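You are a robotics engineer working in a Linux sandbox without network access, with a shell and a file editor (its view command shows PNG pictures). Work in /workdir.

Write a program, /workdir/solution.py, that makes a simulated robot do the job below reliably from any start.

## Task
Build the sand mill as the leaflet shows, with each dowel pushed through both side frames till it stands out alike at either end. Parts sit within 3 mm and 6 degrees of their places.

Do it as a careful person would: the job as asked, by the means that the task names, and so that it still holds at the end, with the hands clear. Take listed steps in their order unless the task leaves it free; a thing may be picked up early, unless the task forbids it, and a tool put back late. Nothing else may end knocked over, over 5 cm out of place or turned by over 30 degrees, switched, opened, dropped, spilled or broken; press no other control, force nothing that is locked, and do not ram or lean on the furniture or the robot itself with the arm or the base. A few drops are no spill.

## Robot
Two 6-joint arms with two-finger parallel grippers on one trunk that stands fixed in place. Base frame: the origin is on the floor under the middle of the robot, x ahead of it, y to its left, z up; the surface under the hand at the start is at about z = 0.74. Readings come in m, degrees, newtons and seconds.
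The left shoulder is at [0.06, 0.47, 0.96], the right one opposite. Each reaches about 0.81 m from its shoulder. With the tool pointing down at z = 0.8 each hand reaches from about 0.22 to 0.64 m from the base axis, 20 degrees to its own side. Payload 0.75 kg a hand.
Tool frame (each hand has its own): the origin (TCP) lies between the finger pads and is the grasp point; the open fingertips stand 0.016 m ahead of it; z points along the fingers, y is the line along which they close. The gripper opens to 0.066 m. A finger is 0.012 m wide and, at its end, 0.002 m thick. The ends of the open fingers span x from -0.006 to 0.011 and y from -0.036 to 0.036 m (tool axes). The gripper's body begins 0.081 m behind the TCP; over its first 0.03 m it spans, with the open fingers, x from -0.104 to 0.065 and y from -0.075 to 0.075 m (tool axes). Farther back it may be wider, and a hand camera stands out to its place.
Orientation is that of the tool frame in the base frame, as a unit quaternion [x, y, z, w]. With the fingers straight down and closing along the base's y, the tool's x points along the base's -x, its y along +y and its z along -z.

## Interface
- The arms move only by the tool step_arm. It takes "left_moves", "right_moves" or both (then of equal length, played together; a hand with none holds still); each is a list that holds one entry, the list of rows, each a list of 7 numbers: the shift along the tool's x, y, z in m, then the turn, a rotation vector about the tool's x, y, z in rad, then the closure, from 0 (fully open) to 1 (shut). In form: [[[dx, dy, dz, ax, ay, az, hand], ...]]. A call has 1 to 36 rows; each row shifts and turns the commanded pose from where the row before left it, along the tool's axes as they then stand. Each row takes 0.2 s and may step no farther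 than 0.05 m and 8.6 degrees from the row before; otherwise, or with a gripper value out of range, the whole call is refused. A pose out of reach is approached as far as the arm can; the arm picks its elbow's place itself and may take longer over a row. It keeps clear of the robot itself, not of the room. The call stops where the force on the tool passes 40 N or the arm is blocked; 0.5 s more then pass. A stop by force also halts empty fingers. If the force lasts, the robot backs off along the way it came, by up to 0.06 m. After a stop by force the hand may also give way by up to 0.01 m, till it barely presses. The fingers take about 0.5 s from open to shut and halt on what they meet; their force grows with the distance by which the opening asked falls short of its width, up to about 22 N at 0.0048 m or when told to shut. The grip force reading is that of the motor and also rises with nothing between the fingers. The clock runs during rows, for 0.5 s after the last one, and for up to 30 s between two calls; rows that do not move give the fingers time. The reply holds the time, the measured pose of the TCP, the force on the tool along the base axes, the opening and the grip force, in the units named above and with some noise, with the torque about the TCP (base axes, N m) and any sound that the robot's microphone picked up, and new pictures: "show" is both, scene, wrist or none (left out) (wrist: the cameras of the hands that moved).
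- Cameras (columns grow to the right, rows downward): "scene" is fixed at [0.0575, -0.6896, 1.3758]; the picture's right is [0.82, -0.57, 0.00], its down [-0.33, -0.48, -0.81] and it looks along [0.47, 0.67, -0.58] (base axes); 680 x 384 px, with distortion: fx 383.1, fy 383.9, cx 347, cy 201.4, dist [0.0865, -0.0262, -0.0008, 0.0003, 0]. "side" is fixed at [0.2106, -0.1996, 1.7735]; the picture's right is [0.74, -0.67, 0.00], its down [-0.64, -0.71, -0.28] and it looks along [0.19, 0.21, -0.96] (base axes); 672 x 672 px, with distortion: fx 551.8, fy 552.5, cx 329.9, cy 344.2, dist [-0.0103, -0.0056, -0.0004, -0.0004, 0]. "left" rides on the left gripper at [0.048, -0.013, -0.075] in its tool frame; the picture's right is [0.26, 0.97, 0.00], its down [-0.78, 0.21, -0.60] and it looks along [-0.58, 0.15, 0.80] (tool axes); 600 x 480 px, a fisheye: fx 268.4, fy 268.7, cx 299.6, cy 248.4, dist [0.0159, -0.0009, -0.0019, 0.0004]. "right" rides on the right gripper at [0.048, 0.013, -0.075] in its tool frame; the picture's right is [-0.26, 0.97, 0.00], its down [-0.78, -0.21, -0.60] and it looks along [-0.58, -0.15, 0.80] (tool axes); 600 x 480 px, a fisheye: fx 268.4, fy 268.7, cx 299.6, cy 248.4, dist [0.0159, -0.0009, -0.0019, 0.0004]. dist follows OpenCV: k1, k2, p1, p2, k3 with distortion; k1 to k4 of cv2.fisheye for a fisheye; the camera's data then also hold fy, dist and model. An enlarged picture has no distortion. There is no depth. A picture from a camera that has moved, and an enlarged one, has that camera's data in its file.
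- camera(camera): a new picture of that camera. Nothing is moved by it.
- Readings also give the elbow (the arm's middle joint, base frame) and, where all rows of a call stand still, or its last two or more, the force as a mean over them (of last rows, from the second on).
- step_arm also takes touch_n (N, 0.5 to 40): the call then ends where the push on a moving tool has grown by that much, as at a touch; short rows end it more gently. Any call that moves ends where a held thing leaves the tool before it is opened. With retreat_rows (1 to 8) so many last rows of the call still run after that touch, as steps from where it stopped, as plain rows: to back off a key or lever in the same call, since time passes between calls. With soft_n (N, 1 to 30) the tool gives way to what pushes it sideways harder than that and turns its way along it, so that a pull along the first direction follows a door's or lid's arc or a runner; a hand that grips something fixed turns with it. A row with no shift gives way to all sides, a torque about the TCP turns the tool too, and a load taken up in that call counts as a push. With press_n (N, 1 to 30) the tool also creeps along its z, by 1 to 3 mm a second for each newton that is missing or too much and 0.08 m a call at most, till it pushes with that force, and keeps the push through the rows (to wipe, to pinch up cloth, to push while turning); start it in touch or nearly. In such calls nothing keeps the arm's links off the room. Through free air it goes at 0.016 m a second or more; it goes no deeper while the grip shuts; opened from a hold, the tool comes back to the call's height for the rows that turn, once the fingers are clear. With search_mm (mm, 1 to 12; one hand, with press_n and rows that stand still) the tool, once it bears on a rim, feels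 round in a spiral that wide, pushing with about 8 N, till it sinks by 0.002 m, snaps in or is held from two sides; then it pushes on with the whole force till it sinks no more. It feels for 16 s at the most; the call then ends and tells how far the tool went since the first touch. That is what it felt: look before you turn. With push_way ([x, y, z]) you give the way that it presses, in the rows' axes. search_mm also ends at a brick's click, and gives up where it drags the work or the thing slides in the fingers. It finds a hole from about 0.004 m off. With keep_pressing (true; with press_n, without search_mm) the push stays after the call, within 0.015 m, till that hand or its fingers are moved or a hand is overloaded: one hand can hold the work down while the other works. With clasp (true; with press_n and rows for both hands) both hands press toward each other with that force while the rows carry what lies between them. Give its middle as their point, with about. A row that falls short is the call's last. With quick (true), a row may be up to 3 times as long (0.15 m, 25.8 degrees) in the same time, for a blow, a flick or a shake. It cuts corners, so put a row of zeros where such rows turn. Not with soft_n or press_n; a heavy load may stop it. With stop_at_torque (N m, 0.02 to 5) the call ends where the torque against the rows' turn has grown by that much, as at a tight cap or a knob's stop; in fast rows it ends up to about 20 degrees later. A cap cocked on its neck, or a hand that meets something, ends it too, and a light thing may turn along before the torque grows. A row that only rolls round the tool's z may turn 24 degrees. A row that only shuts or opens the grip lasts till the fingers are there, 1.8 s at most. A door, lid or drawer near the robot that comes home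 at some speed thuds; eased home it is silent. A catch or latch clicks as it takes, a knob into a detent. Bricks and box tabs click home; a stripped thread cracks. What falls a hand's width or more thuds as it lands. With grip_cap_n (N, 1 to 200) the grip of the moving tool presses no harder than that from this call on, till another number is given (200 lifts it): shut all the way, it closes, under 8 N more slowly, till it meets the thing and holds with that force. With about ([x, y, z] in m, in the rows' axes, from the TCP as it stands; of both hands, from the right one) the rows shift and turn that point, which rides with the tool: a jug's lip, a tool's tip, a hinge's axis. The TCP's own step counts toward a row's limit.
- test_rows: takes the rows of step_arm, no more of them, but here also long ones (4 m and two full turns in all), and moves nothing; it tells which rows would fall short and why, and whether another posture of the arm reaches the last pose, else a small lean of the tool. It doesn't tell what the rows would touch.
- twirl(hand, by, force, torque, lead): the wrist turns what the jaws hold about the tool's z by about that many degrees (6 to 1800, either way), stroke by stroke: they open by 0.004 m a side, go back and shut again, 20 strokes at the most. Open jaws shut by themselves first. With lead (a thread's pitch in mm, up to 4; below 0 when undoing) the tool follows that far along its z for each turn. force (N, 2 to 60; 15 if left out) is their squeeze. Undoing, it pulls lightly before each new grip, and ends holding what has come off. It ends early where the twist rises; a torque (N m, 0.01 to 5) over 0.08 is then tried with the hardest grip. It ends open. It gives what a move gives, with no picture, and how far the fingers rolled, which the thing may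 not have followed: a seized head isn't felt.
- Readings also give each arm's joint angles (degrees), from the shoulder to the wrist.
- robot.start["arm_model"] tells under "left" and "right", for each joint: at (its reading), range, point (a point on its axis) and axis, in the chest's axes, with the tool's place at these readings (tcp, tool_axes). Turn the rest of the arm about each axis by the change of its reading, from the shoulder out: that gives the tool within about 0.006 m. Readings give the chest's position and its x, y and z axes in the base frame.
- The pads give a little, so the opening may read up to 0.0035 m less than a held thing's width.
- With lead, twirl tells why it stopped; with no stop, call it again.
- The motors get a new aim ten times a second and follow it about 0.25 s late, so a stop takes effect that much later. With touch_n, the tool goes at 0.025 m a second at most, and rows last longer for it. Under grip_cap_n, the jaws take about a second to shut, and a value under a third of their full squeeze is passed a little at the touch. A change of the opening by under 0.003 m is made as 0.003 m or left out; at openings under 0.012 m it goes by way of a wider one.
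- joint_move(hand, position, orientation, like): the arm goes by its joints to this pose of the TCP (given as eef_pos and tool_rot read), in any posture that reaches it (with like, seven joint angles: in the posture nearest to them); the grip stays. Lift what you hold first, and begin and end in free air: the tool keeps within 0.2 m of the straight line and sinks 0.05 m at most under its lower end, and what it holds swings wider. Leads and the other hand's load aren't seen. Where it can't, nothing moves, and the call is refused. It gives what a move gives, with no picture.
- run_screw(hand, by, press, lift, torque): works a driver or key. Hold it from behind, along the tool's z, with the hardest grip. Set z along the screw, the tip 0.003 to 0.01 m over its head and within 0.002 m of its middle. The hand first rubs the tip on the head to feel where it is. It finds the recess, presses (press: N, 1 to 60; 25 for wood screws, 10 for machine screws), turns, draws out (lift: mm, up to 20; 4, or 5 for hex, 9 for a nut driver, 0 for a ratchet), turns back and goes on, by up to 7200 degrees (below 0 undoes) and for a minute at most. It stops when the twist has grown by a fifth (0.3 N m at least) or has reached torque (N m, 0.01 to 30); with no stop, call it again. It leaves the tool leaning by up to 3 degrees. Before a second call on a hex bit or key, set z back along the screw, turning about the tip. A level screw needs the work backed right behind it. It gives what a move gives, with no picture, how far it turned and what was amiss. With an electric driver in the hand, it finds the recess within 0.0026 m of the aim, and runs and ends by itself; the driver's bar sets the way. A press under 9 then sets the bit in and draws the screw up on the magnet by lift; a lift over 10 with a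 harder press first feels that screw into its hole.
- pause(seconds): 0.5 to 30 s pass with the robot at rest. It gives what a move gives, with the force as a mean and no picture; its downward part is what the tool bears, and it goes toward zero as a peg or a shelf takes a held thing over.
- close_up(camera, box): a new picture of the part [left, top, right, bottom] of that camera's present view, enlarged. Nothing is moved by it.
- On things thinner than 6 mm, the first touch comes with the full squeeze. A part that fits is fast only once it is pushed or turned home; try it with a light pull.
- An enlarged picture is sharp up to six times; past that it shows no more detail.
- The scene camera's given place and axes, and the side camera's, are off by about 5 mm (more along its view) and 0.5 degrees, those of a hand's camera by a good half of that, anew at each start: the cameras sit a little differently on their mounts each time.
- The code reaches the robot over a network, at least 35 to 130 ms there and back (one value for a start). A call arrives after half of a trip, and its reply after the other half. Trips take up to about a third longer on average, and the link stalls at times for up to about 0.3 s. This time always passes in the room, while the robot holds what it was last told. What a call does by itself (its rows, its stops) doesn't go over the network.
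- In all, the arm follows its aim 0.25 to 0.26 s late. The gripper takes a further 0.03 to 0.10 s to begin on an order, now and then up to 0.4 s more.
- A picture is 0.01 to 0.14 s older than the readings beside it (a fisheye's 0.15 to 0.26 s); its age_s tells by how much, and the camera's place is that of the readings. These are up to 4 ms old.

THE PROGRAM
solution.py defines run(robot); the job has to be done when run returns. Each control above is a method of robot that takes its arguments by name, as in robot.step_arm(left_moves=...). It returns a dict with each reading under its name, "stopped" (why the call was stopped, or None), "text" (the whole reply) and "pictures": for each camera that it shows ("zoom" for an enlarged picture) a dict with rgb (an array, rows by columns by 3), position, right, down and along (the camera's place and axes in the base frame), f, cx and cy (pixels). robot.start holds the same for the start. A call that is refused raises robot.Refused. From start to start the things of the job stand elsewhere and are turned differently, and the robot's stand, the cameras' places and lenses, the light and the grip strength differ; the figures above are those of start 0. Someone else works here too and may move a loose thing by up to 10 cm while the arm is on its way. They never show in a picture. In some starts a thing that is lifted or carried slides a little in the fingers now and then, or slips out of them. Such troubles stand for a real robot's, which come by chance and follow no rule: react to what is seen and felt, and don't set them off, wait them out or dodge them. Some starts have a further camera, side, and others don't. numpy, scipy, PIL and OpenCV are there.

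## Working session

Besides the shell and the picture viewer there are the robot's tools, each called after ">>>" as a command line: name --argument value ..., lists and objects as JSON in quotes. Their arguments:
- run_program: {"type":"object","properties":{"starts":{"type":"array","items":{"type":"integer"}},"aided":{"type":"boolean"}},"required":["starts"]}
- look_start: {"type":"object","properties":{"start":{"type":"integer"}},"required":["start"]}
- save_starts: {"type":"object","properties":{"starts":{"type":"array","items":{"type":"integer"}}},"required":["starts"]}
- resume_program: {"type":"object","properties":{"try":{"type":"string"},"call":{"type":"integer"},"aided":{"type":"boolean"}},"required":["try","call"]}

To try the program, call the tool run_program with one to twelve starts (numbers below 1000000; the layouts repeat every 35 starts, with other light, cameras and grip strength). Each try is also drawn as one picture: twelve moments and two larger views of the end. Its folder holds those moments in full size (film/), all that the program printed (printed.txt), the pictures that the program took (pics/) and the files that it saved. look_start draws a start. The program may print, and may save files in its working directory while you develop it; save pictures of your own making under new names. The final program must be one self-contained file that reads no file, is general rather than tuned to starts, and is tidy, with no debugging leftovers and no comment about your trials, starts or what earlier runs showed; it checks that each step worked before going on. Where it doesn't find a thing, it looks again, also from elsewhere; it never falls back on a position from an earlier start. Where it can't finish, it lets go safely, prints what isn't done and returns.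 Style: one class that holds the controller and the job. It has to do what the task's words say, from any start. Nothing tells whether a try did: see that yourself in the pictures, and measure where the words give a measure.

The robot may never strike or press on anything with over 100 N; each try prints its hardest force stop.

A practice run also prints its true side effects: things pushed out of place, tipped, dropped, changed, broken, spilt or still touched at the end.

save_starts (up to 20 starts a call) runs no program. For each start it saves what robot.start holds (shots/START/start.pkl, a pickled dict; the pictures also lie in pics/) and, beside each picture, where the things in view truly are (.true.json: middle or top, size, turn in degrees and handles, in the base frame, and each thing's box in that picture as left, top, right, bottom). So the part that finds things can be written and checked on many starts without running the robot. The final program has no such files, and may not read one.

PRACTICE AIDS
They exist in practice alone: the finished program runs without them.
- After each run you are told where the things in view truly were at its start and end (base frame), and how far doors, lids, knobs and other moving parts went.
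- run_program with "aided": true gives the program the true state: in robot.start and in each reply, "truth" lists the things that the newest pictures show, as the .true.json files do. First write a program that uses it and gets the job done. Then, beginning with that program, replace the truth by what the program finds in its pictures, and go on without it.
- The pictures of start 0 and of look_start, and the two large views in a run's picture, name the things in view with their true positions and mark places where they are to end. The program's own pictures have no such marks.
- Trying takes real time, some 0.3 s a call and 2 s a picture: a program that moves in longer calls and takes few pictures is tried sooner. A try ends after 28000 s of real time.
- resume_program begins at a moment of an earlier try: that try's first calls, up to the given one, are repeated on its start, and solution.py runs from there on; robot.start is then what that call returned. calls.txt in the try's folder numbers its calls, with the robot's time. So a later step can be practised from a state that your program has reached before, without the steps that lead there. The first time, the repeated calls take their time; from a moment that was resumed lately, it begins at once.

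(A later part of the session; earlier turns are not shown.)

```bash
cd /workdir; cat src/e_core.py src/f_sight.py
```

```text
# ---------------------------------------------------------------- the controller and the job

MODEL_ERROR = spread(0.15, 0.12)
CLEARANCE, LIFT = 22 * MM, 30 * MM
EVIDENCE = 0.6


class Setback(Exception):
    """A step didn't go as planned. The message may be followed by the name of a part that has to be looked for."""


class Failure(Exception):
    """The job can't be finished."""


class SandMill:
    def __init__(self, robot):
        self.robot = robot
        self.dice = np.random.default_rng(0)
        self.parent, self.local, self.block, self.kind = {}, {}, {}, {}
        self.cover = np.zeros((0, 0))
        self.q, self.opening, self.offsets = {}, {}, {}
        self.aim, self.closure, self.resting, self.firm = {}, {}, {}, set()
        self.shoulder, self.table_tone, self.lens = {}, {}, {}
        self.hold, self.gripped, self.grip_cap = {}, {}, dict.fromkeys(HANDS, 200)
        self.lost = set()
        self.frames, self.dowels, self.fitted = [], [], {}
        self.site, self.holder, self.first_side, self.reserved = None, None, 1, []
        self.table, self.unknown = ConvexHull(GROUND.reshape(-1, 3)[:, :2]).equations, 190
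        start = robot.start
        for hand in HANDS:
            picture = start["pictures"][hand]
            axes = Rotation.from_matrix(np.array([picture[k] for k in ("right", "down", "along")]).T).as_matrix()
            shoulder = np.add(start["chest position"], start["arm_model"][hand]["point"][1])
            self.shoulder[hand], self.offsets[hand], self.lens[hand] = shoulder, np.zeros(6), picture
            self.add(hand + " stand", None, pose(shoulder), spread(4, 0.4))
            self.add(hand + " arm", hand + " stand", np.eye(4), np.diag(([0.5, 0.5, 0.5, 2, 1.5, 2] * np.array(DEG)) ** 2))
            self.add(hand, hand + " arm", np.eye(4), spread(0.35, 0.1))
            self.q[hand] = self.posture(start, hand)
            mount = inv(pose(shoulder) @ forward(self.q[hand])) @ pose(picture["position"], axes)
            self.add(hand + " camera", hand, mount, spread((2.5, 2.5, 3.5), 0.35))
            self.aim[hand], self.closure[hand], self.resting[hand] = None, 0.0, self.q[hand]
        self.take(start)

    # ------------------------------------------------------------ what is known
    # Stands, arms, hands, cameras and parts form a tree of poses. Each has six numbers in the filter:
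    # a small motion in its own axes or, for an arm, the errors of its six joints.

    def add(self, name, parent, T, doubt, kind=None):
        if name not in self.block:
            self.block[name] = slice(len(self.cover), len(self.cover) + 6)
            self.cover = np.pad(self.cover, (0, 6))
        block = self.block[name]
        self.cover[block], self.cover[:, block] = 0, 0
        self.cover[block, block] = doubt
        self.parent[name], self.local[name] = parent, T
        if kind:
            self.kind[name] = kind

    def place(self, name):
        return np.eye(4) if name is None else self.place(self.parent[name]) @ self.local[name]

    def rates(self, name, seen_from=None):
        """How the pose of one thing, seen from another, changes with the numbers in the filter."""
        if name is None:
            return np.zeros((6, len(self.cover)))
        rates = adjoint(inv(self.local[name])) @ self.rates(self.parent[name])
        rates[:, self.block[name]] = jacobian(self.q[name[:-4]]) if name.endswith(" arm") else np.eye(6)
        if seen_from:
            rates -= adjoint(inv(self.place(name)) @ self.place(seen_from)) @ self.rates(seen_from)
        return rates

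    def doubt(self, name, seen_from=None):
        rates = self.rates(name, seen_from)
        return rates @ self.cover @ rates.T

    def loosen(self, name, doubt):
        self.cover[self.block[name], self.block[name]] += doubt

    def learn(self, rates, matrix, vector):
        """Takes in a measurement, given as an information matrix and vector."""
        across = self.cover @ rates.T
        gain = across @ np.linalg.inv(np.eye(len(rates)) + matrix @ rates @ across)
        self.cover = self.cover - gain @ matrix @ across.T
        self.cover = (self.cover + self.cover.T) / 2
        change = gain @ vector
        for name, block in self.block.items():
            if name.endswith(" arm"):
                self.offsets[name[:-4]] += change[block]
                self.local[name] = forward(self.q[name[:-4]] + self.offsets[name[:-4]])
            else:
                self.local[name] = self.local[name] @ exp(change[block])

    def attach(self, name, parent):
        """From now on the part moves with that parent."""
        change = np.eye(len(self.cover))
        change[self.block[name]] = self.rates(name, parent)
        self.local[name], self.parent[name] = inv(self.place(parent)) @ self.place(name), parent
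        self.cover = change @ self.cover @ change.T

    def turn_round(self, name):
        """Names the axes of a part that is the same both ways round the other way."""
        change = np.eye(len(self.cover))
        change[self.block[name], self.block[name]] = adjoint(about(2, 180))
        self.local[name], self.cover = self.local[name] @ about(2, 180), change @ self.cover @ change.T

    def held(self, hand):
        return next((name for name in self.kind if self.parent[name] == hand), None)

    def carried_by(self, name, carrier):
        return name is not None and (name == carrier or self.carried_by(self.parent[name], carrier))

    def posture(self, reply, hand):
        """The joint angles, made finer with the reading of the tool's pose."""
        q = np.delete(reply[hand + "_joint angles"], 2) * JOINT_SIGNS[hand] * DEG
        read = pose(reply[hand + "_eef_pos"] - self.shoulder[hand],
                    Rotation.from_quat(reply[hand + "_tool_rot"]).as_matrix())
        rates = jacobian(q)
        weighted = rates.T @ np.linalg.inv(spread(0.1, 0.04))
        return q + np.linalg.solve(weighted @ rates + np.eye(6) / (0.035 * DEG) ** 2,
                                   weighted @ log(inv(forward(q)) @ read))

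    def take(self, reply):
        """Takes in the readings. What is left of an arm's error fades as the arm moves on."""
        self.reply = reply
        for hand in HANDS:
            q, block = self.posture(reply, hand), self.block[hand]
            keep = np.exp(-np.abs(q - self.q[hand]).sum() / 0.8)
            self.cover[block] *= keep
            self.cover[:, block] *= keep
            self.loosen(hand, (1 - keep ** 2) * spread(0.35, 0.1) + spread(0.05, 0.015))
            self.local[hand] = exp(keep * log(self.local[hand]))
            self.local[hand + " arm"] = forward(q + self.offsets[hand])
            self.q[hand], self.opening[hand] = q, reply[hand + "_opening"] / MM

    def joints(self, hand, T):
        """The joint readings at which the tool truly has that pose."""
        return backward(inv(self.place(hand + " stand")) @ T @ inv(self.local[hand])) - self.offsets[hand]

    def tool(self, hand, q):
        return self.place(hand + " stand") @ forward(q + self.offsets[hand]) @ self.local[hand]

    # ------------------------------------------------------------ moving the arms

    def anchor(self, hand):
        """Sets the commanded pose anew where it isn't known, at the place where the arm is."""
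        aim = aims_for(self.q[hand], 0)
        self.take(self.robot.joint_move(hand=hand, position=(aim[:3, 3] + self.shoulder[hand]).tolist(),
                                        orientation=Rotation.from_matrix(aim[:3, :3]).as_quat().tolist()))
        self.aim[hand], self.resting[hand] = aim, self.q[hand]

    def send(self, aims, **options):
        """Plays poses for one or both hands. An arm that has none is asked to stay where it is;
        if it creeps away from there, its commanded pose must lie farther that way."""
        count = max(len(poses) for poses in aims.values())
        moves, self.firm = {}, self.firm - {*aims}
        for hand in (hand for hand in HANDS if hand not in self.firm):
            if hand not in aims and self.resting[hand] is not None:
                creep = log(inv(forward(self.resting[hand])) @ forward(self.q[hand]))
                if options or self.aim[hand] is None or norm(creep[:3]) < 0.7 * MM:
                    continue
                self.aim[hand] = self.aim[hand] @ exp(creep * 1.5 * MM / norm(creep[:3]))
                say('   creep',hand,creep[:3]/MM)
            if self.aim[hand] is None:
                self.anchor(hand)
            poses = aims[hand] if hand in aims else aims_for(self.q[hand][None], 0)
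            poses = np.concatenate([self.aim[hand][None], poses, np.repeat(poses[-1:], count - len(poses), 0)])
            moves[hand + "_moves"] = [np.c_[log(inv(poses[:-1]) @ poses[1:]), [self.closure[hand]] * count].tolist()]
            self.aim[hand], self.resting[hand] = poses[-1], None if hand in aims else self.q[hand]
        self.take(self.robot.step_arm(**moves, **options))
        if self.reply["stopped"]:
            self.aim, self.resting, self.firm = dict.fromkeys(HANDS), dict(self.q), set()
            raise Setback(f"the arm {self.reply['stopped']}")

    def follow(self, hand, path, speed=1.0, free=True):
        """Runs from the present posture along a path of postures, starting and ending softly.
        Where the tool comes to rest in free air tells how far off the commanded pose is."""
        path = np.vstack([self.q[hand], path])
        lengths = pace(path, speed)
        if lengths[-1] > 30:
            path = resample(path, lengths, np.linspace(0, lengths[-1], 81))
            self.follow(hand, path[1:41], speed, free)
            return self.follow(hand, path[41:], speed, free)
        ramp = 1 + int(np.ceil(min(2.5, np.sqrt(lengths[-1]))))
        rate = np.convolve(np.ones(int(np.ceil(lengths[-1] + 1e-6))), np.ones(ramp))
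        rows = resample(path, lengths, np.r_[0, np.cumsum(rate)] / rate.sum() * lengths[-1])
        way = np.clip(np.diff(rows, axis=0) * (rate.sum() / rate)[:, None] / (0.08 * DEG), -1, 1)
        self.send({hand: aims_for(rows[1:], way)[[*range(len(way)), -1]]})
        miss = log(inv(forward(path[-1])) @ forward(self.q[hand]))
        if free and (norm(miss[:3]) > 8 * MM or norm(miss[3:]) > 3 * DEG):
            self.aim[hand] = None
            raise Setback(f"the {hand} arm fell short")
        if free:
            limit = np.repeat([2 * MM, 0.4 * DEG], 3)
            self.aim[hand] = self.aim[hand] @ exp((0.3 if lengths[-1] > 3 else 0.12) * np.clip(miss, -limit, limit))

    def line(self, hand, T, speed=1.0, free=True):
        path = self.joints(hand, straight(self.place(hand), T, 12))
        if not np.isfinite(path).all() or np.abs(np.diff(path, axis=0)).max() > 25 * DEG:
            raise Setback("a straight move leads out of reach")
        self.follow(hand, path[1:], speed, free)

    def trim(self, hand, T, mm=1.2, speed=0.3):
        """A short move through free air, repeated while the tool comes to rest farther off than that."""
        for _ in range(4):
            if norm((self.place(hand) - T)[:3, 3]) > mm * MM or norm(log(inv(T) @ self.place(hand))[3:]) > mm * DEG:
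                self.line(hand, T, speed)

    def set_opening(self, hand, opening, rows=2):
        """Stands still with the fingers that many millimetres apart (None: as they are)."""
        if opening is not None:
            self.closure[hand] = float(np.clip(1 - opening / FULL_OPENING, 0, 1))
        self.send({hand: np.repeat(aims_for(self.q[hand][None], 0), rows, 0)})
        self.resting[hand] = self.q[hand]

    def stand_firm(self, hand, T):
        """Leaves a hand commanded to that pose, so that it resists a push instead of settling where it is pushed to."""
        self.send({hand: aims_for(self.joints(hand, T)[None], 0)})
        self.firm.add(hand)

    def play(self, paths):
        """Runs one or both hands through a few poses that lie close together, one a row."""
        aims = {}
        for hand, tools in paths.items():
            q = np.vstack([self.q[hand], self.joints(hand, tools)])
            if not np.abs(np.diff(q, axis=0)).max() < 6 * DEG:
                raise Setback("a small move leads out of reach")
            aims[hand] = aims_for(q[1:], np.clip(np.diff(q, axis=0) / (0.05 * DEG), -1, 1))[[*range(len(tools)), -1]]
        self.send(aims)

    def limit_grip(self, hand, newtons):
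        """Held lightly, a part can turn between the pads and follow the hole that it is pushed into."""
        if self.grip_cap[hand] == newtons:
            return
        if self.resting[OTHER[hand]] is None and OTHER[hand] not in self.firm:
            self.set_opening(OTHER[hand], None, 1)
        self.send({hand: np.repeat(aims_for(self.q[hand][None], 0), 2, 0)}, grip_cap_n=newtons)
        self.resting[hand], self.grip_cap[hand] = self.q[hand], newtons

    def press(self, hand, force):
        """Leans on what the tool touches with that force (base axes), and eases off again."""
        q = self.q[hand]
        lean = COMPLIANCE * (jacobian(q)[:3].T @ (force @ self.place(hand)[:3, :3]))
        share = np.array([0.2, 0.4, 0.6, 0.8, 1, 1, 1])[:, None]
        self.send({hand: aims_for(q + share * lean, np.clip(lean / (0.3 * DEG), -1, 1))})
        self.set_opening(hand, None)

    # ------------------------------------------------------------ looking

    def arm_shapes(self, hand):
        """The fingers, the palm and the links of an arm, each with its pose."""
        stand = self.place(hand + " stand")
        turns, elbow = chain(self.q[hand] + self.offsets[hand])[:2]
        return hand_shapes(hand, self.place(hand), self.opening[hand]) + [
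            (LINK, stand @ pose(elbow, turns[2])), (LINK, stand @ pose(turn=turns[1]))]

    def screens(self, hand, camera, but=()):
        """All that may hide something from a hand's camera at that pose."""
        back, own = inv(camera), self.local[hand + " camera"]
        bodies = [(FINGERS[s]["solids"], inv(own) @ shift(y=s * self.opening[hand] / 2), 2 * MM) for s in (1, -1)]
        bodies += [(form["solids"], back @ T, 2 * MM) for form, T in self.arm_shapes(OTHER[hand])]
        return bodies + [(SHAPES[kind]["solids"], back @ self.place(name), 0.3 * MM)
                         for name, kind in self.kind.items() if name not in but]

    def develop(self, hand, picture):
        tone = tones(picture["rgb"])
        if hand not in self.table_tone:
            self.table_tone[hand] = table_tone(picture, tone, self.place(hand + " camera"))
        exposure = np.float32([0, 0, 0 if picture.get("model") == "fisheye" else 0.2])
        return dict(picture, hand=hand, tone=tone - self.table_tone[hand] + exposure)

    def slip(self, name, mm, degrees):
        """The spread of a held part's motion between the pads, in its own axes."""
        change = adjoint(inv(self.local[name]) @ shift(3.5, 0, 11))
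        return change @ spread(mm * np.array([1, 0.2, 1]), degrees * np.array([0.5, 1, 0.5])) @ change.T

    def jolt(self, name):
        """The spread of a part's pose after a slip or a knock."""
        if self.parent[name] in HANDS:
            return self.slip(name, 7, 10)
        if self.parent[name] is not None:
            return spread(2, 2)
        roll = np.r_[np.cross(Y, self.place(name)[2, :3]) * 0.028, Y] * 15 * DEG * (self.kind[name] in WHEELS)
        return self.upright(self.place(name), (6, 6, 0.3), (0.2, 0.2, 5)) + np.outer(roll, roll)

    def match(self, picture, name):
        """Measures a part in a picture just taken. True if it is there, False if not, None if out of sight."""
        camera, form = picture["hand"] + " camera", SHAPES[self.kind[name]]
        guess, doubt = inv(self.place(camera)) @ self.place(name), self.doubt(name, camera) + MODEL_ERROR
        screens = self.screens(picture["hand"], self.place(camera), but=[name])
        found = self.last_fit = refit(picture, form, guess, doubt, self.jolt(name), screens)
        if found is None:
            return None
        if found["share"] < (0.3 if np.trace(doubt[:3, :3]) < (8 * MM) ** 2 else 0.55) or found["surprise"] > 25:
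            return False
        if found["jolted"]:
            self.loosen(name, self.jolt(name))
        self.absorb(name, camera, found)
        return True

    def absorb(self, name, camera, found):
        """Takes a fit into the filter, blurred by what the models may be off; a large step is taken in two."""
        sight, change = np.r_[inv(found["pose"])[:3, 3] - found["middle"], 0, 0, 0], adjoint(pose(found["middle"]))
        error = change @ (spread(0.1, 0.1) + 0.003 ** 2 * np.outer(sight, sight)) @ change.T
        blur = np.linalg.inv(np.eye(6) + found["matrix"] @ error)
        for weight in (0.03, 1):
            step = log(inv(self.place(name)) @ self.place(camera) @ found["pose"])
            if weight == 1 or norm(step[3:]) > 1.5 * DEG:
                self.learn(self.rates(name, camera), weight * blur @ found["matrix"],
                           weight * blur @ (found["vector"] + found["matrix"] @ step))

    def look(self, hand, *names, close=False, at=None):
        """Measures parts with a hand's camera, and tells for each what match does.
        Then it looks closer at each of them, or at all around one point."""
        for arm in HANDS:
            self.loosen(arm, spread(0.1, 0.03))
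        whole = self.develop(hand, self.robot.camera(camera=hand)["pictures"][hand])
        seen = [self.match(whole, name) for name in names]
        found = [name for name, there in zip(names, seen) if there]
        for name in found if close else ():
            self.look_closer(hand, apply(self.place(name), SHAPES[self.kind[name]]["points"]), [name])
        if at is not None and found:
            self.look_closer(hand, at + 0.03 * np.vstack([np.eye(3), -np.eye(3)]), found)
        return seen

    def look_closer(self, hand, points, names):
        """Measures parts in an enlarged picture of these points, unless they are large enough as they are."""
        lens, points = self.lens[hand], apply(inv(self.place(hand + " camera")), points)
        pixels = project(lens, points[in_view(lens, points)])
        if len(pixels) < 4 or np.ptp(pixels, axis=0).max() > 260:
            return
        half = max(np.ptp(pixels, axis=0).max() / 2 + 12, 60)
        middle = np.clip((pixels.min(0) + pixels.max(0)) / 2, half, np.array(lens["rgb"].shape[1::-1]) - half - 1)
        box = [int(v) for v in (*(middle - half), *(middle + half))]
        picture = self.develop(hand, self.robot.close_up(camera=hand, box=box)["pictures"]["zoom"])
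        for name in names:
            self.match(picture, name)

    def insight(self, hand, tool, name):
        """How much a picture from that pose of the tool would tell about a part."""
        camera = tool @ self.local[hand + " camera"]
        seen = marks(self.lens[hand], SHAPES[self.kind[name]], inv(camera) @ self.place(name),
                     self.screens(hand, camera, but=[name]), 200)
        if seen is None:
            return 0.0
        matrix = seen["rate"].T @ seen["rate"] / max(1, len(seen["rate"]) / 40)
        return 0.5 * np.linalg.slogdet(np.eye(6) + spread(1, 1) @ np.linalg.solve(np.eye(6) + matrix @ MODEL_ERROR, matrix))[1]

    def viewpoints(self, hand, focus, names, keep_clear=()):
        """Postures from which a hand's camera shows these parts well, the best first; with no parts, new ones from afar."""
        ranges = ((-180, 10, -180, 180), (180, 85, 180, 280)) if names else ((-180, 0, -180, 280), (180, 50, 180, 400))
        azimuth, tilt, roll, distance = self.dice.uniform(*ranges, (1500, 4)).T
        eye = self.local[hand + " camera"][:3, 3] / MM
        tools = pose(focus) @ pointing(azimuth, tilt, roll) @ shift(0.15 * distance - eye[0], -eye[1], -distance - eye[2])
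        if names:
            tools[0] = self.place(hand)
        q = self.joints(hand, tools)
        cost = strain(q) + 0.3 * np.abs(np.abs(q - self.q[hand]).max(1) - (0 if names else 1.2))
        some = np.argsort(cost)[:min(300, np.isfinite(cost).sum())]
        if len(some):
            some = some[self.gaps(hand, q[some], self.obstacles(hand, more=keep_clear)) > CLEARANCE][:40]
        gain = [sum(self.insight(hand, tools[k], name) for name in names) for k in some]
        return q[some[np.argsort(cost[some] - gain)]]
```

```bash
cd /workdir; cat src/h_handle.py src/k_run.py
```

```text
    # ------------------------------------------------------------ handling parts

    def travel(self, hand, stops):
        for stop in stops:
            path = between(self.q[hand], stop, 16)
            narrow = self.gaps(hand, path, self.obstacles(hand)).min() < 0.7 * CLEARANCE
            self.follow(hand, path[1:], 0.5 if narrow else 1)

    def go(self, hand, goal, make_way=True):
        """Moves an arm through free air to a posture. The other arm steps aside if it has to."""
        if np.allclose(goal, self.q[hand], atol=0.7 * DEG):
            return
        if not np.isfinite(goal).all():
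            raise Setback(f"the {hand} arm is too short")
        stops = self.route(hand, goal, 1 if make_way else 3)
        if stops is None and make_way:
            self.step_aside(OTHER[hand], hand_shapes(hand, self.tool(hand, goal), FULL_OPENING))
            stops = self.route(hand, goal)
        if stops is None:
            raise Setback(f"the {hand} arm finds no way")
        self.travel(hand, stops)

    def step_aside(self, hand, keep_clear=()):
        """Takes an arm out of the other's way. A load stays over the table, on the arm's own side."""
        if hand in self.firm:
            return
        if not self.held(hand):
            return self.go(hand, PARKED[hand], False)
        places = self.dice.uniform((0.25, 0.15, 0.82), (0.55, 0.55, 1.05), (600, 3)) * [1, SIDE[hand], 1]
        q = self.joints(hand, pose(places, spin(2, self.dice.normal(0, 0.6, 600)) @ self.place(hand)[:3, :3]))
        q = q[np.isfinite(strain(q))]
        gap = self.gaps(hand, q, self.obstacles(hand, more=keep_clear))
        cost = strain(q) + self.load_risk(hand, q) + 0.5 * np.abs(q - self.q[hand]).max(1) - 50 * gap
        cost -= 8 * SIDE[hand] * self.tool(hand, q)[:, 1, 3]
        self.go(hand, q[cost.argmin()], False)

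    def clear_for(self, hand, tools, opening):
        """Has the other arm step aside if it is near these poses of the tool."""
        other = OTHER[hand]
        if self.gaps(hand, self.joints(hand, tools), boxes_of(self.arm_shapes(other)), opening).min() < 1.5 * CLEARANCE:
            self.step_aside(other, [shape for tool in tools for shape in hand_shapes(hand, tool, FULL_OPENING)])

    def watch(self, hand, focus, names, keep_clear=()):
        """Brings a hand to where it sees these parts well. False if it finds no such place."""
        if self.closure[hand] and not self.held(hand):
            self.set_opening(hand, FULL_OPENING)
        for k, q in enumerate(self.viewpoints(hand, focus, names, keep_clear)[:5]):
            stops = [] if np.allclose(q, self.q[hand], atol=0.7 * DEG) else self.route(hand, q, 1 + k // 2)
            if stops is not None:
                self.travel(hand, stops)
                return True
        return False

    def grip(self, hand, name, hold, grasp, askew=np.eye(4)):
        """Goes to a part, looking at it on the way in, and shuts the fingers on it."""
        width = HOLDS[self.kind[name]]["width"][hold]
        opening = min(width + SLACK, FULL_OPENING)
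        back = self.joints(hand, self.place(name) @ grasp @ shift(z=-60))
        wide = self.gaps(hand, back, self.obstacles(hand), FULL_OPENING) > 8 * MM
        self.set_opening(hand, FULL_OPENING if wide else opening)
        self.go(hand, back, self.parent[name] not in HANDS)
        if not self.look(hand, name, close=True)[0]:
            raise Setback(f"the {name} isn't where it was", name)
        self.set_opening(hand, opening)
        self.line(hand, self.place(name) @ grasp @ shift(z=-20), 0.5)
        if self.look(hand, name)[0] is False:
            raise Setback(f"the {name} isn't where it was", name)
        self.trim(hand, self.place(name) @ grasp, 1.5)
        self.set_opening(hand, 0, 4)
        if not width - 5 < self.opening[hand] < width + 3:
            raise Setback(f"the fingers missed the {name}", name)
        self.attach(name, hand)
        self.hold[hand], self.gripped[hand] = hold, self.opening[hand]
        square = grasp @ inv(askew)
        self.local[name] = exp(log(self.local[name] @ square) * [1, 0, 1, 0, 1, 0]) @ inv(square)
        self.loosen(name, spread(1, 1.5))
        if name in self.dowels and grasp[1, 3] > 0:
            self.turn_round(name)

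    def check_hold(self, hand, mm=1.0, degrees=1.5):
        """Measures anew how the part lies in the fingers."""
        name = self.held(hand)
        self.loosen(name, self.slip(name, mm, degrees))
        if self.look(hand, name)[0] is False:
            raise Setback(f"the {name} has slipped", name)

    def pick(self, hand, name, hold, grasp, askew):
        self.clear_for(hand, self.place(name) @ grasp @ shift(z=[0, -60]), FULL_OPENING)
        self.grip(hand, name, hold, grasp, askew)
        height = self.place(name)[2, 3] + LIFT
        for _ in range(2):
            if self.place(name)[2, 3] < height - 7 * MM:
                self.line(hand, pose((height - self.place(name)[2, 3]) * Z) @ self.place(hand), 0.2, False)
                self.check_hold(hand, 2, 3)

    def draw_back(self, hand, length):
        """Draws the tool straight back by so many millimetres, or as far as the arm can."""
        tools = self.place(hand) @ shift(z=-np.linspace(0, length, 12))
        q = self.joints(hand, tools)
        reach = np.cumprod(np.abs(np.diff(q, axis=0)).max(1) < 15 * DEG).sum()
        self.line(hand, tools[reach], 0.4)

    def let_go(self, hand, parent, back=50, steady=None):
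        """Opens the fingers and draws them back. Loose between them, a part is first steadied at that pose."""
        name, width = self.held(hand), self.opening[hand] + 1
        tool = None if steady is None else self.bring(hand, steady)
        self.attach(name, parent)
        if steady is not None:
            self.set_opening(hand, width + 3.5)
            self.trim(hand, pose(2 * MM * Z) @ tool, 1.0, 0.1)
            self.local[name] = inv(self.place(parent)) @ steady
        self.set_opening(hand, width + SLACK, 3)
        self.draw_back(hand, back)
        self.loosen(name, spread(0.7, 1))

    def hand_over(self, giver, value):
        """Passes a part to the other hand, in the air over the table."""
        name, taker = self.held(giver), OTHER[giver]
        kind, boxes = self.kind[name], self.obstacles(but=[name])
        cost = self.passes(kind, giver, inv(self.local[name]), self.opening[giver] + 1, value[taker])
        best = np.argsort(cost, None)[:min(24, np.isfinite(cost).sum())]
        turns, takes = np.unravel_index(best, cost.shape)
        grasps = symmetries(kind, 15)[turns] @ HOLDS[kind]["tool"][takes]
        places = pose(self.dice.uniform((0.26, -0.25, 0.8), (0.55, 0.25, 1.1), (12000, 3)),
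                      Rotation.random(12000, self.dice).as_matrix())
        giving = self.joints(giver, places @ inv(self.local[name]) @ shift(z=[[0], [-50]]))
        ease = strain(giving).mean(0) + 0.3 * np.nan_to_num(np.abs(giving[0] - self.q[giver]).max(1))
        some = np.argsort(ease)[:min(2000, np.isfinite(ease).sum())]
        places, giving = places[some], giving[:, some]
        taking = self.joints(taker, places[:, None] @ grasps @ shift(z=[[[0]], [[-60]]]))
        total = (ease[some] + 0.8 * self.load_risk(giver, giving[0]))[:, None] + strain(taking).mean(0) + cost.ravel()[best]
        total += 0.2 * np.nan_to_num(np.abs(taking[0] - PARKED[taker]).max(-1))
        total += np.where(np.abs(taking[0] - taking[1]).max(-1) < 30 * DEG, 0, np.inf)
        order = np.argsort(total, None)[:min(3000, np.isfinite(total).sum())]
        for first in range(0, len(order), 100):
            k, g = np.unravel_index(order[first:first + 100], total.shape)
            gap = np.minimum(self.gaps(giver, giving[:, k], boxes), self.gaps(taker, taking[:, k, g], boxes, FULL_OPENING))
            clear = np.flatnonzero(gap.min(0) > 1.3 * CLEARANCE)
            if len(clear):
                k, g = k[clear[0]], g[clear[0]]
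                break
        else:
            raise Setback(f"the {name} can't be passed on")
        self.clear_for(giver, self.tool(giver, giving[:, k]), None)
        self.go(giver, giving[0, k])
        self.check_hold(giver)
        self.grip(taker, name, takes[g], grasps[g])
        self.set_opening(giver, self.opening[giver] + SLACK + 1, 3)
        self.draw_back(giver, 50)
        self.check_hold(taker, 2, 4)

    def fetch(self, name, value):
        """Gets a part into a hand in one of the holds that are worth most. Gives the hand."""
        kind, free = self.kind[name], [hand for hand in HANDS if self.held(hand) in (None, name)]
        ahead = self.with_passes(kind, value, 2 * (len(free) - 1))
        if self.parent[name] not in HANDS:
            cost, hand, *grasp = self.best_grasp(name, ahead, free)
            if np.isinf(cost):
                raise Setback(f"the {name} is out of reach", name)
            self.pick(hand, name, *grasp)
        for rounds in (1, 0) if len(free) == 2 else ():
            hand = self.parent[name]
            if self.hold[hand] is None or value[hand][self.hold[hand]] > ahead[hand][self.hold[hand]]:
                ahead = self.with_passes(kind, value, rounds)
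                self.hand_over(hand, ahead)
        return self.parent[name]

    def move(self, name, spots, costs=0):
        """Sets a part down on the table, at the handiest of these poses."""
        hand = self.fetch(name, self.worth(name, spots, LIFT * Z, extra=costs))
        goals = spots[:, None] @ symmetries(self.kind[name])
        cost = self.efforts(hand, self.bring(hand, goals), self.opening[hand] + 1, np.reshape(costs, (-1, 1)),
                            self.obstacles(but=[name]), LIFT * Z)
        if np.isinf(cost.min()):
            self.hold[hand] = None
            raise Setback(f"there is no room to set the {name} down")
        goal = goals[np.unravel_index(cost.argmin(), cost.shape)]
        tools = self.bring(hand, shift(z=[0, 35]) @ goal)
        self.clear_for(hand, tools, None)
        self.go(hand, self.joints(hand, tools[1]))
        self.check_hold(hand)
        self.line(hand, self.bring(hand, shift(z=7) @ goal), 0.3)
        self.line(hand, self.bring(hand, shift(z=-1) @ goal), 0.1, False)
        self.let_go(hand, None)
        self.loosen(name, self.jolt(name) / 4)
        if self.look(hand, name, close=True)[0] is False:
            raise Setback(f"the {name} didn't stay where it was put", name)

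    def put_aside(self, name, taker=None):
        """Sets a part down in a free place that the work doesn't need; for a taker, where that hand can pick it up."""
        kind = self.kind[name]
        rest, turn, _ = RESTING[kind][kind in ("frame", "deck", "dowel")]
        x, y, turns = np.meshgrid(np.arange(240, 640, 25), np.arange(-500, 501, 25), np.arange(0, 2 * turn + 1, 30)[:-1 if turn else 1])
        spots = shift(x.ravel(), y.ravel(), TABLE_TOP / MM) @ about(2, turns.ravel()) @ rest
        points = apply(spots, SHAPES[kind]["points"])
        gap = box_gaps(points, boxes_of(self.things([name]) + self.reserved)).min(1)
        costs = 3 * np.maximum(1 - gap / 0.07, 0) ** 2 + 2 * norm(spots[:, :2, 3] - self.place(name)[:2, 3])
        costs[(gap < 0.02) | ~within(self.table, points, 0.04).all(1)] = np.inf
        tools = spots[:, None] @ symmetries(kind, 30) @ HOLDS[kind]["tool"][0]
        costs += np.min([strain(self.joints(hand, tools)) - 2 * tools[..., 2, 2] + 2 for hand in ([taker] if taker else HANDS)], (0, 2))
        some = np.argsort(costs)[:min(600, np.isfinite(costs).sum()):6]
        if taker:
            costs[some] += self.efforts(taker, tools[some], HOLDS[kind]["width"][0], 0, self.obstacles(but=[name]), LIFT * Z).min(1)
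        self.move(name, spots[some], costs[some])

    def lay_down(self, hand):
        """Lets go of a load just above a free part of the table, whichever way it lies in the fingers."""
        name, count = self.held(hand), 3000
        tools = pointing(*self.dice.uniform((-180, 0, -180), (180, 90, 180), (count, 3)).T)
        points = apply(tools @ self.local[name], SHAPES[self.kind[name]]["points"])
        places = np.c_[self.dice.uniform((0.25, -0.5), (0.6, 0.5), (count, 2)), TABLE_TOP + 6 * MM - points[..., 2].min(1)]
        tools = pose(places) @ tools
        q = self.joints(hand, shift(z=[[0], [40]]) @ tools)
        some = np.flatnonzero(np.isfinite(strain(q)).all(0))
        gap = box_gaps(points[some] + places[some, None], boxes_of(self.things([name]) + self.reserved)).min(1)
        cost = strain(q[0, some]) + self.load_risk(hand, q[0, some]) + 20 * places[some, 2] - 60 * gap
        cost[self.gaps(hand, q[0, some], self.obstacles(hand, [name]), self.opening[hand] + SLACK) < 8 * MM] += 100
        self.go(hand, q[1, some[cost.argmin()]])
        self.line(hand, tools[some[cost.argmin()]], 0.2, False)
        self.let_go(hand, None)

    def assemble(self):
        """Does the steps of the leaflet that are still to do."""
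        if self.missing(*HOLDS):
            self.survey()
        if not self.fitted:
            self.place_base()
            back = inv(self.place("base"))
            self.frames = sorted(NAMES["frame"], key=lambda name: self.place(name)[0, 3])
            self.dowels = sorted(NAMES["dowel"], key=lambda name: norm((back @ self.place(name))[:3, 3]))
            self.first_side = np.sign((back @ self.place(self.frames[0]))[1, 3])

        def on(part, x=0, y=0, z=0):
            return lambda: self.place(part) @ shift(x, y, z)

        steps = [(self.seat, "tray", on("base", z=-12), 12, ["base"], "base"),
                 (self.seat, self.frames[0], on("base", y=25 * self.first_side), 11, ["base"], "base"),
                 (self.seat, self.frames[1], on("base", y=-25 * self.first_side), 11, ["base"], "base"),
                 (self.axle, self.dowels[0], "low axle", "yellow"),
                 (self.axle, self.dowels[1], "high axle", "red"),
                 (self.seat, "deck", lambda: self.across_frames(0, 140), 27, self.frames, "base"),
                 (self.pin, self.dowels[2], "low pin"),
                 (self.pin, self.dowels[3], "high pin"),
                 (self.seat, "hopper", on("deck", -14, 0, -6), 12, ["deck"], "deck"),
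                 (self.seat, "sieve", on("hopper", z=37), 7, ["deck", "hopper"], "hopper")]
        for step, name, *details in steps:
            if name not in self.fitted:
                step(name, *details)
        self.settle("hopper", "sieve")

    # ------------------------------------------------------------ setbacks

    def withdraw(self, hand):
        """Takes a hand out of a narrow place, the way that it came."""
        name = self.held(hand)
        if name in self.fitted:
            return self.let_go(hand, "base", 30 if name in self.dowels else 110)
        if name is None:
            if self.closure[hand] == 1:
                self.set_opening(hand, self.opening[hand] + SLACK, 3)
            way = -self.place(hand)[:3, 2]
        elif name in self.dowels and self.gaps(hand, self.q[hand], boxes_of([(SITE, self.place("base"))])) < -0.04:
            way = -self.place(name)[:3, 1]
        else:
            way = Z
        tools = pose(np.arange(0, 0.121, 0.01)[:, None] * way) @ self.place(hand)
        q = self.joints(hand, tools)
        reach = np.isfinite(q).all(1).cumprod().sum()
        gaps = self.gaps(hand, q[:reach], self.obstacles(hand)).clip(max=0.015)
        if gaps.argmax():
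            self.line(hand, tools[gaps.argmax()], 0.15, False)

    def empty_hands(self):
        """Sets down what the hands hold: properly if that can be done, else just as it is."""
        for hand in HANDS:
            name = self.held(hand)
            try:
                if name:
                    self.put_aside(name, self.holder if name in WHEELS else None)
            except Setback:
                if self.dropped(hand) or self.parent[name] not in HANDS:
                    raise
                self.lay_down(self.parent[name])
                self.lost.add(name)

    def dropped(self, hand):
        """Whether the part that a hand should hold is gone."""
        return bool(self.held(hand)) and self.opening[hand] < min(self.gripped[hand] / 3, 2)

    def recover(self, suspects, again):
        """After a setback: frees the hands, and finds out where everything is."""
        self.aim, self.firm = dict.fromkeys(HANDS), set()
        self.take(self.robot.pause(seconds=1.0))
        self.lost.update(name for name in suspects if name in self.kind and self.parent[name] not in HANDS)
        for hand in filter(self.dropped, HANDS):
            name = self.held(hand)
            self.attach(name, "base" if name in self.fitted else None)
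            self.loosen(name, self.jolt(name))
            if name not in self.fitted:
                self.local[name][2, 3] = TABLE_TOP
                self.lost.add(name)
        for hand in HANDS:
            self.limit_grip(hand, 200)
        for hand in sorted(HANDS, key=lambda hand: self.held(hand) not in self.dowels):
            self.withdraw(hand)
        for hand in HANDS:
            name = self.held(hand)
            if name in suspects:
                self.loosen(name, self.jolt(name))
                if not self.held(OTHER[hand]) and self.watch(OTHER[hand], self.place(name)[:3, 3], [name]):
                    self.look(OTHER[hand], name)
                again |= self.look(hand, name)[0] is False
        if self.fitted:
            self.jostled(2, 2)
        self.find_lost()
        if again or any(self.held(hand) in (*WHEELS, *self.dowels) for hand in HANDS):
            self.empty_hands()
            self.find_lost()
        if not self.missing(*HOLDS) and not any(map(self.held, HANDS)):
            self.review()
            self.settle()

    def find_lost(self):
        while self.lost:
            name = min(self.lost)
            self.find(name)
            self.lost.discard(name)

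    def build(self):
        """Builds the mill, and takes the work up again after setbacks. True if it is done."""
        setbacks = []
        while sum(done == len(self.fitted) for done, _ in setbacks) < 8 and len(setbacks) < 25:
            try:
                if setbacks:
                    self.recover(setbacks[-1][1][1:], setbacks.count(setbacks[-1]) > 1)
                self.assemble()
                return True
            except (Setback, self.robot.Refused) as error:
                print("Setback:", error.args[0])
                say('SETBACK',error.args,[f.name for f in traceback.extract_tb(error.__traceback__)][1:])
                setbacks.append((len(self.fitted), error.args))
            except Failure as error:
                print("Giving up:", error)
                break
        return False

    def finish(self):
        """Sets down what the hands still hold, and takes them out of the way."""
        for step in (*(partial(self.withdraw, hand) for hand in HANDS), self.empty_hands,
                     *(partial(self.step_aside, hand) for hand in HANDS)):
            try:
                step()
            except (Setback, self.robot.Refused) as error:
                print("While clearing away:", error.args[0])


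def run(robot):
    mill = SandMill(robot)
    done = mill.build()
    mill.finish()
    if not done:
        parts = [name for kind in HOLDS for name in NAMES.get(kind, [kind]) if name not in ("base", *mill.fitted)]
        print("Not done:", ", ".join(parts) or "the last check of the mill")
```

```bash
cd /workdir; cat src/d_holds.py src/g_plan.py
```

```text
# ---------------------------------------------------------------- ways to hold the parts

SLACK = 14


def pinches(points, closing, way, width, bite, tilts, cost=0.0, rolls=(0, 180)):
    """Holds that close along an axis on one of these points. The fingers come along the given way, or
    tilted about that axis, and their tips reach past the point by the bite."""
    axes = pose(turn=np.column_stack([np.cross(closing, way), closing, way]))
    pad = np.array([3.5, 0, 16 - bite])
    return [(shift(*point) @ axes @ about(1, tilt) @ about(2, roll) @ shift(*-pad), width, pad * MM, cost)
            for point in points for tilt in tilts for roll in rolls]


def hold_set(kind, holds, axis=None, flip=None):
    """Keeps the holds in which the hand is clear of the part. A round part has an axis; flip is an axis
    about which half a turn leaves the part as it was."""
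    own = boxes_of([(SHAPES[kind], np.eye(4))])
    kept = []
    for hold in holds:
        balls = hand_balls("left", min(hold[1] + SLACK, FULL_OPENING))
        if (box_gaps(apply(hold[0], balls[:, :3]), own) - balls[:, 3]).min() > 1.5 * MM:
            kept.append(hold)
    return dict(zip(("tool", "width", "pad", "cost"), map(np.array, zip(*kept))), axis=axis, flip=flip)


def symmetries(kind, step=10):
    holds = HOLDS[kind]
    turns = np.eye(4)[None] if holds["axis"] is None else about(holds["axis"], np.arange(0, 360, step))
    return turns if holds["flip"] is None else np.concatenate([turns, turns @ about(holds["flip"], 180)])


def wheel_holds(kind):
    return hold_set(kind, pinches([(0, 0, 22)], Y, -Z, 38, 6, [0], rolls=[0])
                    + pinches([(0, -16, 0)], X, Y, 56, 8, (0, 20, 40), 1), axis=1, flip=2)


def cup_holds(kind, height, bite):
    return hold_set(kind, pinches([(0, 0, height)], X, -Z, 54, bite, range(0, 181, 15)), axis=2)


# The dowel's first hold is the one that it is pushed in with: at its very end, the camera facing its tip.
HOLDS = {
    "base": hold_set("base", pinches([(0, 37.8, -5)], Y, -Z, 36.4, 4, range(-45, 46, 15))
                     + pinches([(-25, 37.8, -5), (25, 37.8, -5)], Y, -Z, 36.4, 4, range(-45, 46, 15), 1.5)
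                     + pinches([(78.3, 0, -5)], X, -Z, 47.4, 4, range(-45, 46, 15), 1.5), flip=2),
    "tray": hold_set("tray", pinches([(0, 0, 19)], Y, -Z, 38, 5, range(-60, 61, 15))
                     + pinches([(-32, 0, 21), (32, 0, 21)], Y, -Z, 38, 5, range(-60, 61, 30), 1)
                     + pinches([(52.7, 0, 23)], X, -Z, 2.6, 5, range(-45, 46, 15), 2)
                     + pinches([(-32, 0, 8), (32, 0, 8)], Y, Z, 38, 5, (-30, 0, 30), 1)
                     + pinches([(-32, 16, 13.5), (32, 16, 13.5)], Z, -Y, 27, 5, (-30, 0, 30), 1), flip=2),
    "frame": hold_set("frame", pinches([(-10, 0, 90)], Y, -Z, 6, 8, range(-30, 46, 15))
                      + pinches([(-42, 0, 92), (10, 0, 52)], Y, -Z, 6, 8, range(-30, 46, 15), 1)
                      + pinches([(-74, 0, 120), (74, 0, 120), (-74, 0, 60), (74, 0, 60)], Y, -Z, 6, 8, range(-90, 91, 45), 2)
                      + [hold for way in (Y, -Y) for hold in pinches([(5, 0, 51.5)], Z, way, 31, 1.5, (-20, 0, 20), 5)
                         + pinches([(74, 0, 90)], X, way, 32, 1.5, (-20, 0, 20), 6)]),
    "deck": hold_set("deck", pinches([(0, 0, 3)], Y, -Z, 54, 6, range(-45, 46, 15))
                     + pinches([(-25, 0, 3), (25, 0, 3)], Y, -Z, 54, 6, range(-45, 46, 15), 1)
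                     + pinches([(-14, 22, 3), (-14, -22, 3)], Y, -Z, 10.5, 4, (-20, 0, 20), 2)
                     + [hold for way in (Z, -Z) for hold in
                        pinches([(-28, 0, 3), (0, 0, 3), (28, 0, 3)], Y, way, 54, 1.5, (0,), 4)]),
    "dowel": hold_set("dowel", pinches([(0, -40.5, 0)], X, -Z, 10, 6.5, [57], rolls=[0])
                      + pinches([(0, 12, 0)], X, -Z, 10, 5, range(-30, 31, 15), 0.3)
                      + pinches([(0, 40, 0)], X, -Z, 10, 5, range(-30, 31, 15), 0.6)
                      + pinches([(0, 25, 0)], X, -Z, 10, 3, range(-30, 31, 15), 1), axis=1, flip=2),
    "yellow": wheel_holds("yellow"), "red": wheel_holds("red"),
    "hopper": cup_holds("hopper", 36, 6), "sieve": cup_holds("sieve", 14, 4)}
# The poses of the tool whose shut fingertips touch the middle of a dowel's end.
FINGERTIPS = shift(y=-48) @ pose(turn=HOLDS["dowel"]["tool"][0, :3, :3]) @ about(1, [0, -20, -10, 10]) @ shift(-8, 0, -16)
# A dowel is gripped till it is about so many millimetres short of its place.
SHORT = 10
PUSHING = shift(y=-SHORT) @ HOLDS["dowel"]["tool"][0]
HUB_REACH = 2.5


def straddles(xs, middle, height, opening):
    """Braces from above with open fingers: the tool's pose on the base, for a push along its y; the opening; a cost."""
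    return [(shift(x, middle, height) @ about(1, tilt) @ about(0, 180) @ about(2, roll) @ shift(-3.5, 0, -16), opening, 0)
            for x in xs for tilt in range(-30, 31, 15) for roll in (0, 180)]


def props():
    """Braces with shut fingertips against the posts of the far frame."""
    tools = pointing(*np.array(np.meshgrid((-130, -110, -90, -70, -50), (60, 80), (0, 90, 180, 270))).reshape(3, -1))
    foremost = apply(tools, block(-5.5, 5.5, -2, 2, 0, 0))[..., 1].min(1)
    return [(shift(x, 28 - y, 116) @ tool @ shift(-3.5, 0, -16), 0, 2) for x in (-74, 74) for tool, y in zip(tools, foremost)]


# Bare frames are held by two tabs, each with one finger; once the deck joins them, one touch holds both.
BRACES = {decked: [np.array(column) for column in zip(*braces)] for decked, braces in (
    (False, straddles((-74, 74), 6, 157, 45.6)), (True, straddles((-35, 0, 35), -5.3, 139, FULL_OPENING) + props()))}

    # ------------------------------------------------------------ finding room

    def things(self, but=(), held_by=None):
        """The shapes of all that stands on the table, and of what that hand holds."""
        return [(SHAPES[kind], self.place(name)) for name, kind in self.kind.items()
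                if name not in but and (self.parent[name] not in HANDS or self.parent[name] == held_by)]

    def obstacles(self, hand=None, but=(), more=()):
        """Boxes around the furniture and the things, and, for a hand, around the other arm and its load.
        Before the table has been looked over, all is taken to be filled up to a height."""
        shapes = [(FURNITURE, np.eye(4)), *more, *self.things(but, OTHER.get(hand))]
        if hand:
            shapes += [(UNKNOWN, shift(z=self.unknown)), *self.arm_shapes(OTHER[hand])]
        return boxes_of(shapes)

    def gaps(self, hand, q, boxes, opening=None):
        """For each posture, how near the arm comes to the boxes: as it is now, or empty and opened so far."""
        balls, load = hand_balls(hand, self.opening[hand] if opening is None else opening), self.held(hand)
        if load and opening is None:
            points = apply(self.local[load], SHAPES[self.kind[load]]["points"])
            balls = np.vstack([balls, np.c_[points, np.zeros(len(points))]])
        _, elbow, wrist, T = chain(q + self.offsets[hand])
        forearm = elbow[..., None, :] + np.linspace(0, 0.85, 6)[:, None] * (wrist - elbow)[..., None, :]
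        points = apply(self.place(hand + " stand"), np.concatenate([apply(T, balls[:, :3]), forearm], -2))
        return (box_gaps(points, boxes) - np.r_[balls[:, 3], [0.04] * 6]).min(-1)

    def risk(self, points):
        """What it would cost if a load slipped at these points: from high up, by the table's edge, or onto the mill."""
        edge = (points[..., :2] @ self.table[:, :2].T + self.table[:, 2]).max(-1)
        risk = 4 * np.clip(1 + edge / 0.1, 0, 2) ** 2 + np.maximum(points[..., 2] - TABLE_TOP, 0) / 0.12
        if self.fitted:
            beside = (np.abs(apply(inv(self.place("base")), points)[..., :2]) - [0.1, 0.055]).max(-1)
            risk += 3 * np.clip(1 - beside / 0.05, 0, 1)
        return risk

    def load_risk(self, hand, q):
        name = self.held(hand)
        if name is None:
            return np.zeros(q.shape[:-1])
        return self.risk(apply(self.tool(hand, q) @ self.local[name], SHAPES[self.kind[name]]["points"].mean(0)))

    def waypoints(self, hand, ends, count):
        """Postures that a way between two might lead by: near either one, or somewhere between them."""
        tools = self.tool(hand, ends)
        up, back = np.array([(25, 0), (50, 0), (90, 0), (150, 0), (0, 50), (50, 70)]).T[..., None]
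        near = (shift(z=up) @ tools @ shift(z=-back)).reshape(-1, 4, 4)
        share = np.clip(self.dice.uniform(-0.4, 1.4, (2, count, 1)), 0, 1)
        mixed = ends[0] + share[0] * (ends[1] - ends[0])
        mixed += self.dice.normal(0, 1, (count, 6)) * self.dice.uniform(0, 1, (count, 1)) * [20, 10, 15, 15, 15, 30] * DEG
        places = tools[0, :3, 3] + share[1] * (tools[1] - tools[0])[:3, 3] + self.dice.normal(0, 0.06, (count, 3)) * [1, 1, 0]
        places[:, 2] += self.dice.uniform(0, 0.25, count)
        turned = pose(places, self.tool(hand, mixed)[:, :3, :3])
        mixed[:, 1] -= self.dice.uniform(5, 50, count) * DEG
        nodes = np.vstack([self.joints(hand, np.concatenate([near, turned])), mixed[:count // 2], PARKED[hand]])
        return nodes[np.isfinite(strain(nodes))]

    def route(self, hand, goal, rounds=3):
        """Postures to go by, so that the arm keeps its distance all the way; None if none are found.
        Close to either end it may be as near to things as it is there."""
        boxes, ends = self.obstacles(hand), np.array([self.q[hand], goal])
        tools, room = self.tool(hand, ends), self.gaps(hand, ends, boxes)

        def clear(q):
            apart = norm((self.tool(hand, q)[:, None] - tools)[..., :3, :] @ [0.05, 0.05, 0.05, 1])
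            return ((self.gaps(hand, q, boxes) > (room - 2 * MM + slope * apart).min(1).clip(max=clearance))
                    & (self.load_risk(hand, q) < self.load_risk(hand, ends).max() + daring))

        for count, slope, clearance, daring in ((70, 0.15, CLEARANCE, 4), (140, 0.08, 18 * MM, 5), (220, 0.03, 14 * MM, 30))[:rounds]:
            nodes = self.waypoints(hand, ends, count)
            nodes = np.vstack([ends, nodes[clear(nodes)]])
            lengths, middles = (np.abs(nodes - nodes[:, None]) * [3, 3, 2, 1, 1, 1]).max(-1) + 0.5, (nodes + nodes[:, None]) / 2
            risk, centres = self.load_risk(hand, middles), forward(middles)[..., :3, 3]
            costs = lengths * (1 + risk + (risk.diagonal() + risk.diagonal()[:, None]) / 2)
            places = centres.diagonal().T
            samples, checked = np.float32([centres, (centres + places) / 2, (centres + places[:, None]) / 2]), set()
            for _ in range(count):
                distances, before = dijkstra(costs, indices=1, return_predecessors=True)
                if np.isinf(distances[0]):
                    break
                stops = [0]
                while stops[-1] != 1:
                    stops.append(before[stops[-1]])
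                legs = {*zip(stops, stops[1:])}
                for a, b in legs - checked:
                    path = between(nodes[a], nodes[b], int(lengths[a, b] * 12))
                    blocked = path[~clear(path)]
                    if len(blocked):
                        # Other legs that lead past the same place are likely to be blocked too.
                        near = norm(samples - np.float32(forward(blocked[len(blocked) // 2])[:3, 3])).min(0)
                        costs *= 1 + 0.5 * np.exp(-(near / 0.05) ** 2)
                        costs[a, b] = costs[b, a] = np.inf
                    else:
                        checked.add((a, b))
                if legs <= checked:
                    return nodes[stops[1:]]
        return None

    def efforts(self, hand, tools, widths, extra, boxes, away):
        """The cost of working at each tool pose: with open fingers from behind, and laden along `away`."""
        backs = tools @ shift(z=-np.array([0, 20, 60]).reshape((3,) + (1,) * (tools.ndim - 2)))
        q = self.joints(hand, np.concatenate([backs, (pose(backing(tools, away)) @ tools)[None]]))
        cost = strain(q).mean(0) + extra + 0.6 * (1 + tools[..., 2, 2])
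        cost[~(np.abs(q - q[0]).max((0, -1)) < 40 * DEG) | (backs[2, ..., 2, 3] < TABLE_TOP + 0.02)] = np.inf
        cost[cost > np.sort(cost, None)[:1500][-1]] = np.inf
        widths = np.broadcast_to(widths, cost.shape)
        for width in np.unique(widths[np.isfinite(cost)]):
            some = np.isfinite(cost) & (widths == width)
            gap = self.gaps(hand, q[:, some], boxes, min(width + SLACK, FULL_OPENING)).min(0)
            cost[some] += np.where(gap > 0.5 * MM, 2 * np.maximum(1 - gap / (6 * MM), 0) ** 2, np.inf)
        return cost

    def worth(self, name, targets, away, hands=HANDS, extra=0):
        """For each hand and hold, the cost of putting the part at the best of these targets."""
        kind = self.kind[name]
        holds, boxes = HOLDS[kind], self.obstacles(but=[name])
        tools = targets[:, None, None] @ symmetries(kind)[:, None] @ holds["tool"]
        extra = np.reshape(extra, (-1, 1, 1)) + holds["cost"]
        return {hand: self.efforts(hand, tools, holds["width"], extra + (0 if hand in hands else np.inf), boxes, away)
                .min((0, 1)) for hand in HANDS}

    def passes(self, kind, giver, tool, width, value):
        """The cost of each hold (symmetry by hold) for the hand that takes over from one at that tool pose."""
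        holds, boxes = HOLDS[kind], boxes_of(hand_shapes(giver, tool, width + SLACK))
        tools = symmetries(kind, 15)[:, None] @ holds["tool"]
        cost = np.zeros(tools.shape[:2]) + value + holds["cost"] / 2
        for j in np.flatnonzero(np.isfinite(value)):
            balls = hand_balls(OTHER[giver], min(holds["width"][j] + SLACK, FULL_OPENING))
            gap = (box_gaps(apply(tools[:, j], balls[:, :3]), boxes) - balls[:, 3]).min(-1)
            cost[:, j] += np.where(gap > 12 * MM, 4 + 2 * np.maximum(1 - gap / 0.05, 0), np.inf)
        return cost

    def with_passes(self, kind, value, rounds):
        """The worth of each hold if the part may be passed from hand to hand first."""
        holds = HOLDS[kind]
        for _ in range(rounds):
            value = {hand: np.minimum(value[hand], holds["cost"] + [self.passes(kind, hand, tool, width, value[OTHER[hand]]).min()
                                                                    for tool, width in zip(holds["tool"], holds["width"])])
                     for hand in HANDS}
        return value

    def best_grasp(self, name, value, hands):
        """The cost, the hand, the hold and the tool's pose (in the part's axes), and how far that is askew."""
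        kind = self.kind[name]
        holds, boxes = HOLDS[kind], self.obstacles()
        best = (np.inf, None, None, None, None)
        for skew in range(0, 37, 6):
            if best[0] < skew / 3 + min(value[hand].min() for hand in hands):
                break
            reaches = holds["width"] / 2 * np.sin(skew * DEG) < 16.5 - holds["pad"][:, 2] / MM
            penalty = np.where(reaches, skew / 3, np.inf)
            askew = pose(holds["pad"]) @ about(0, sorted({skew, -skew}))[:, None] @ pose(-holds["pad"])
            grasps = (symmetries(kind)[:, None] @ holds["tool"])[:, None] @ askew
            for hand in hands:
                cost = self.efforts(hand, self.place(name) @ grasps, holds["width"], value[hand] + penalty, boxes, LIFT * Z)
                i, k, j = np.unravel_index(cost.argmin(), cost.shape)
                if cost[i, k, j] < best[0]:
                    best = (cost[i, k, j], hand, j, grasps[i, k, j], askew[k, j])
        return best
```

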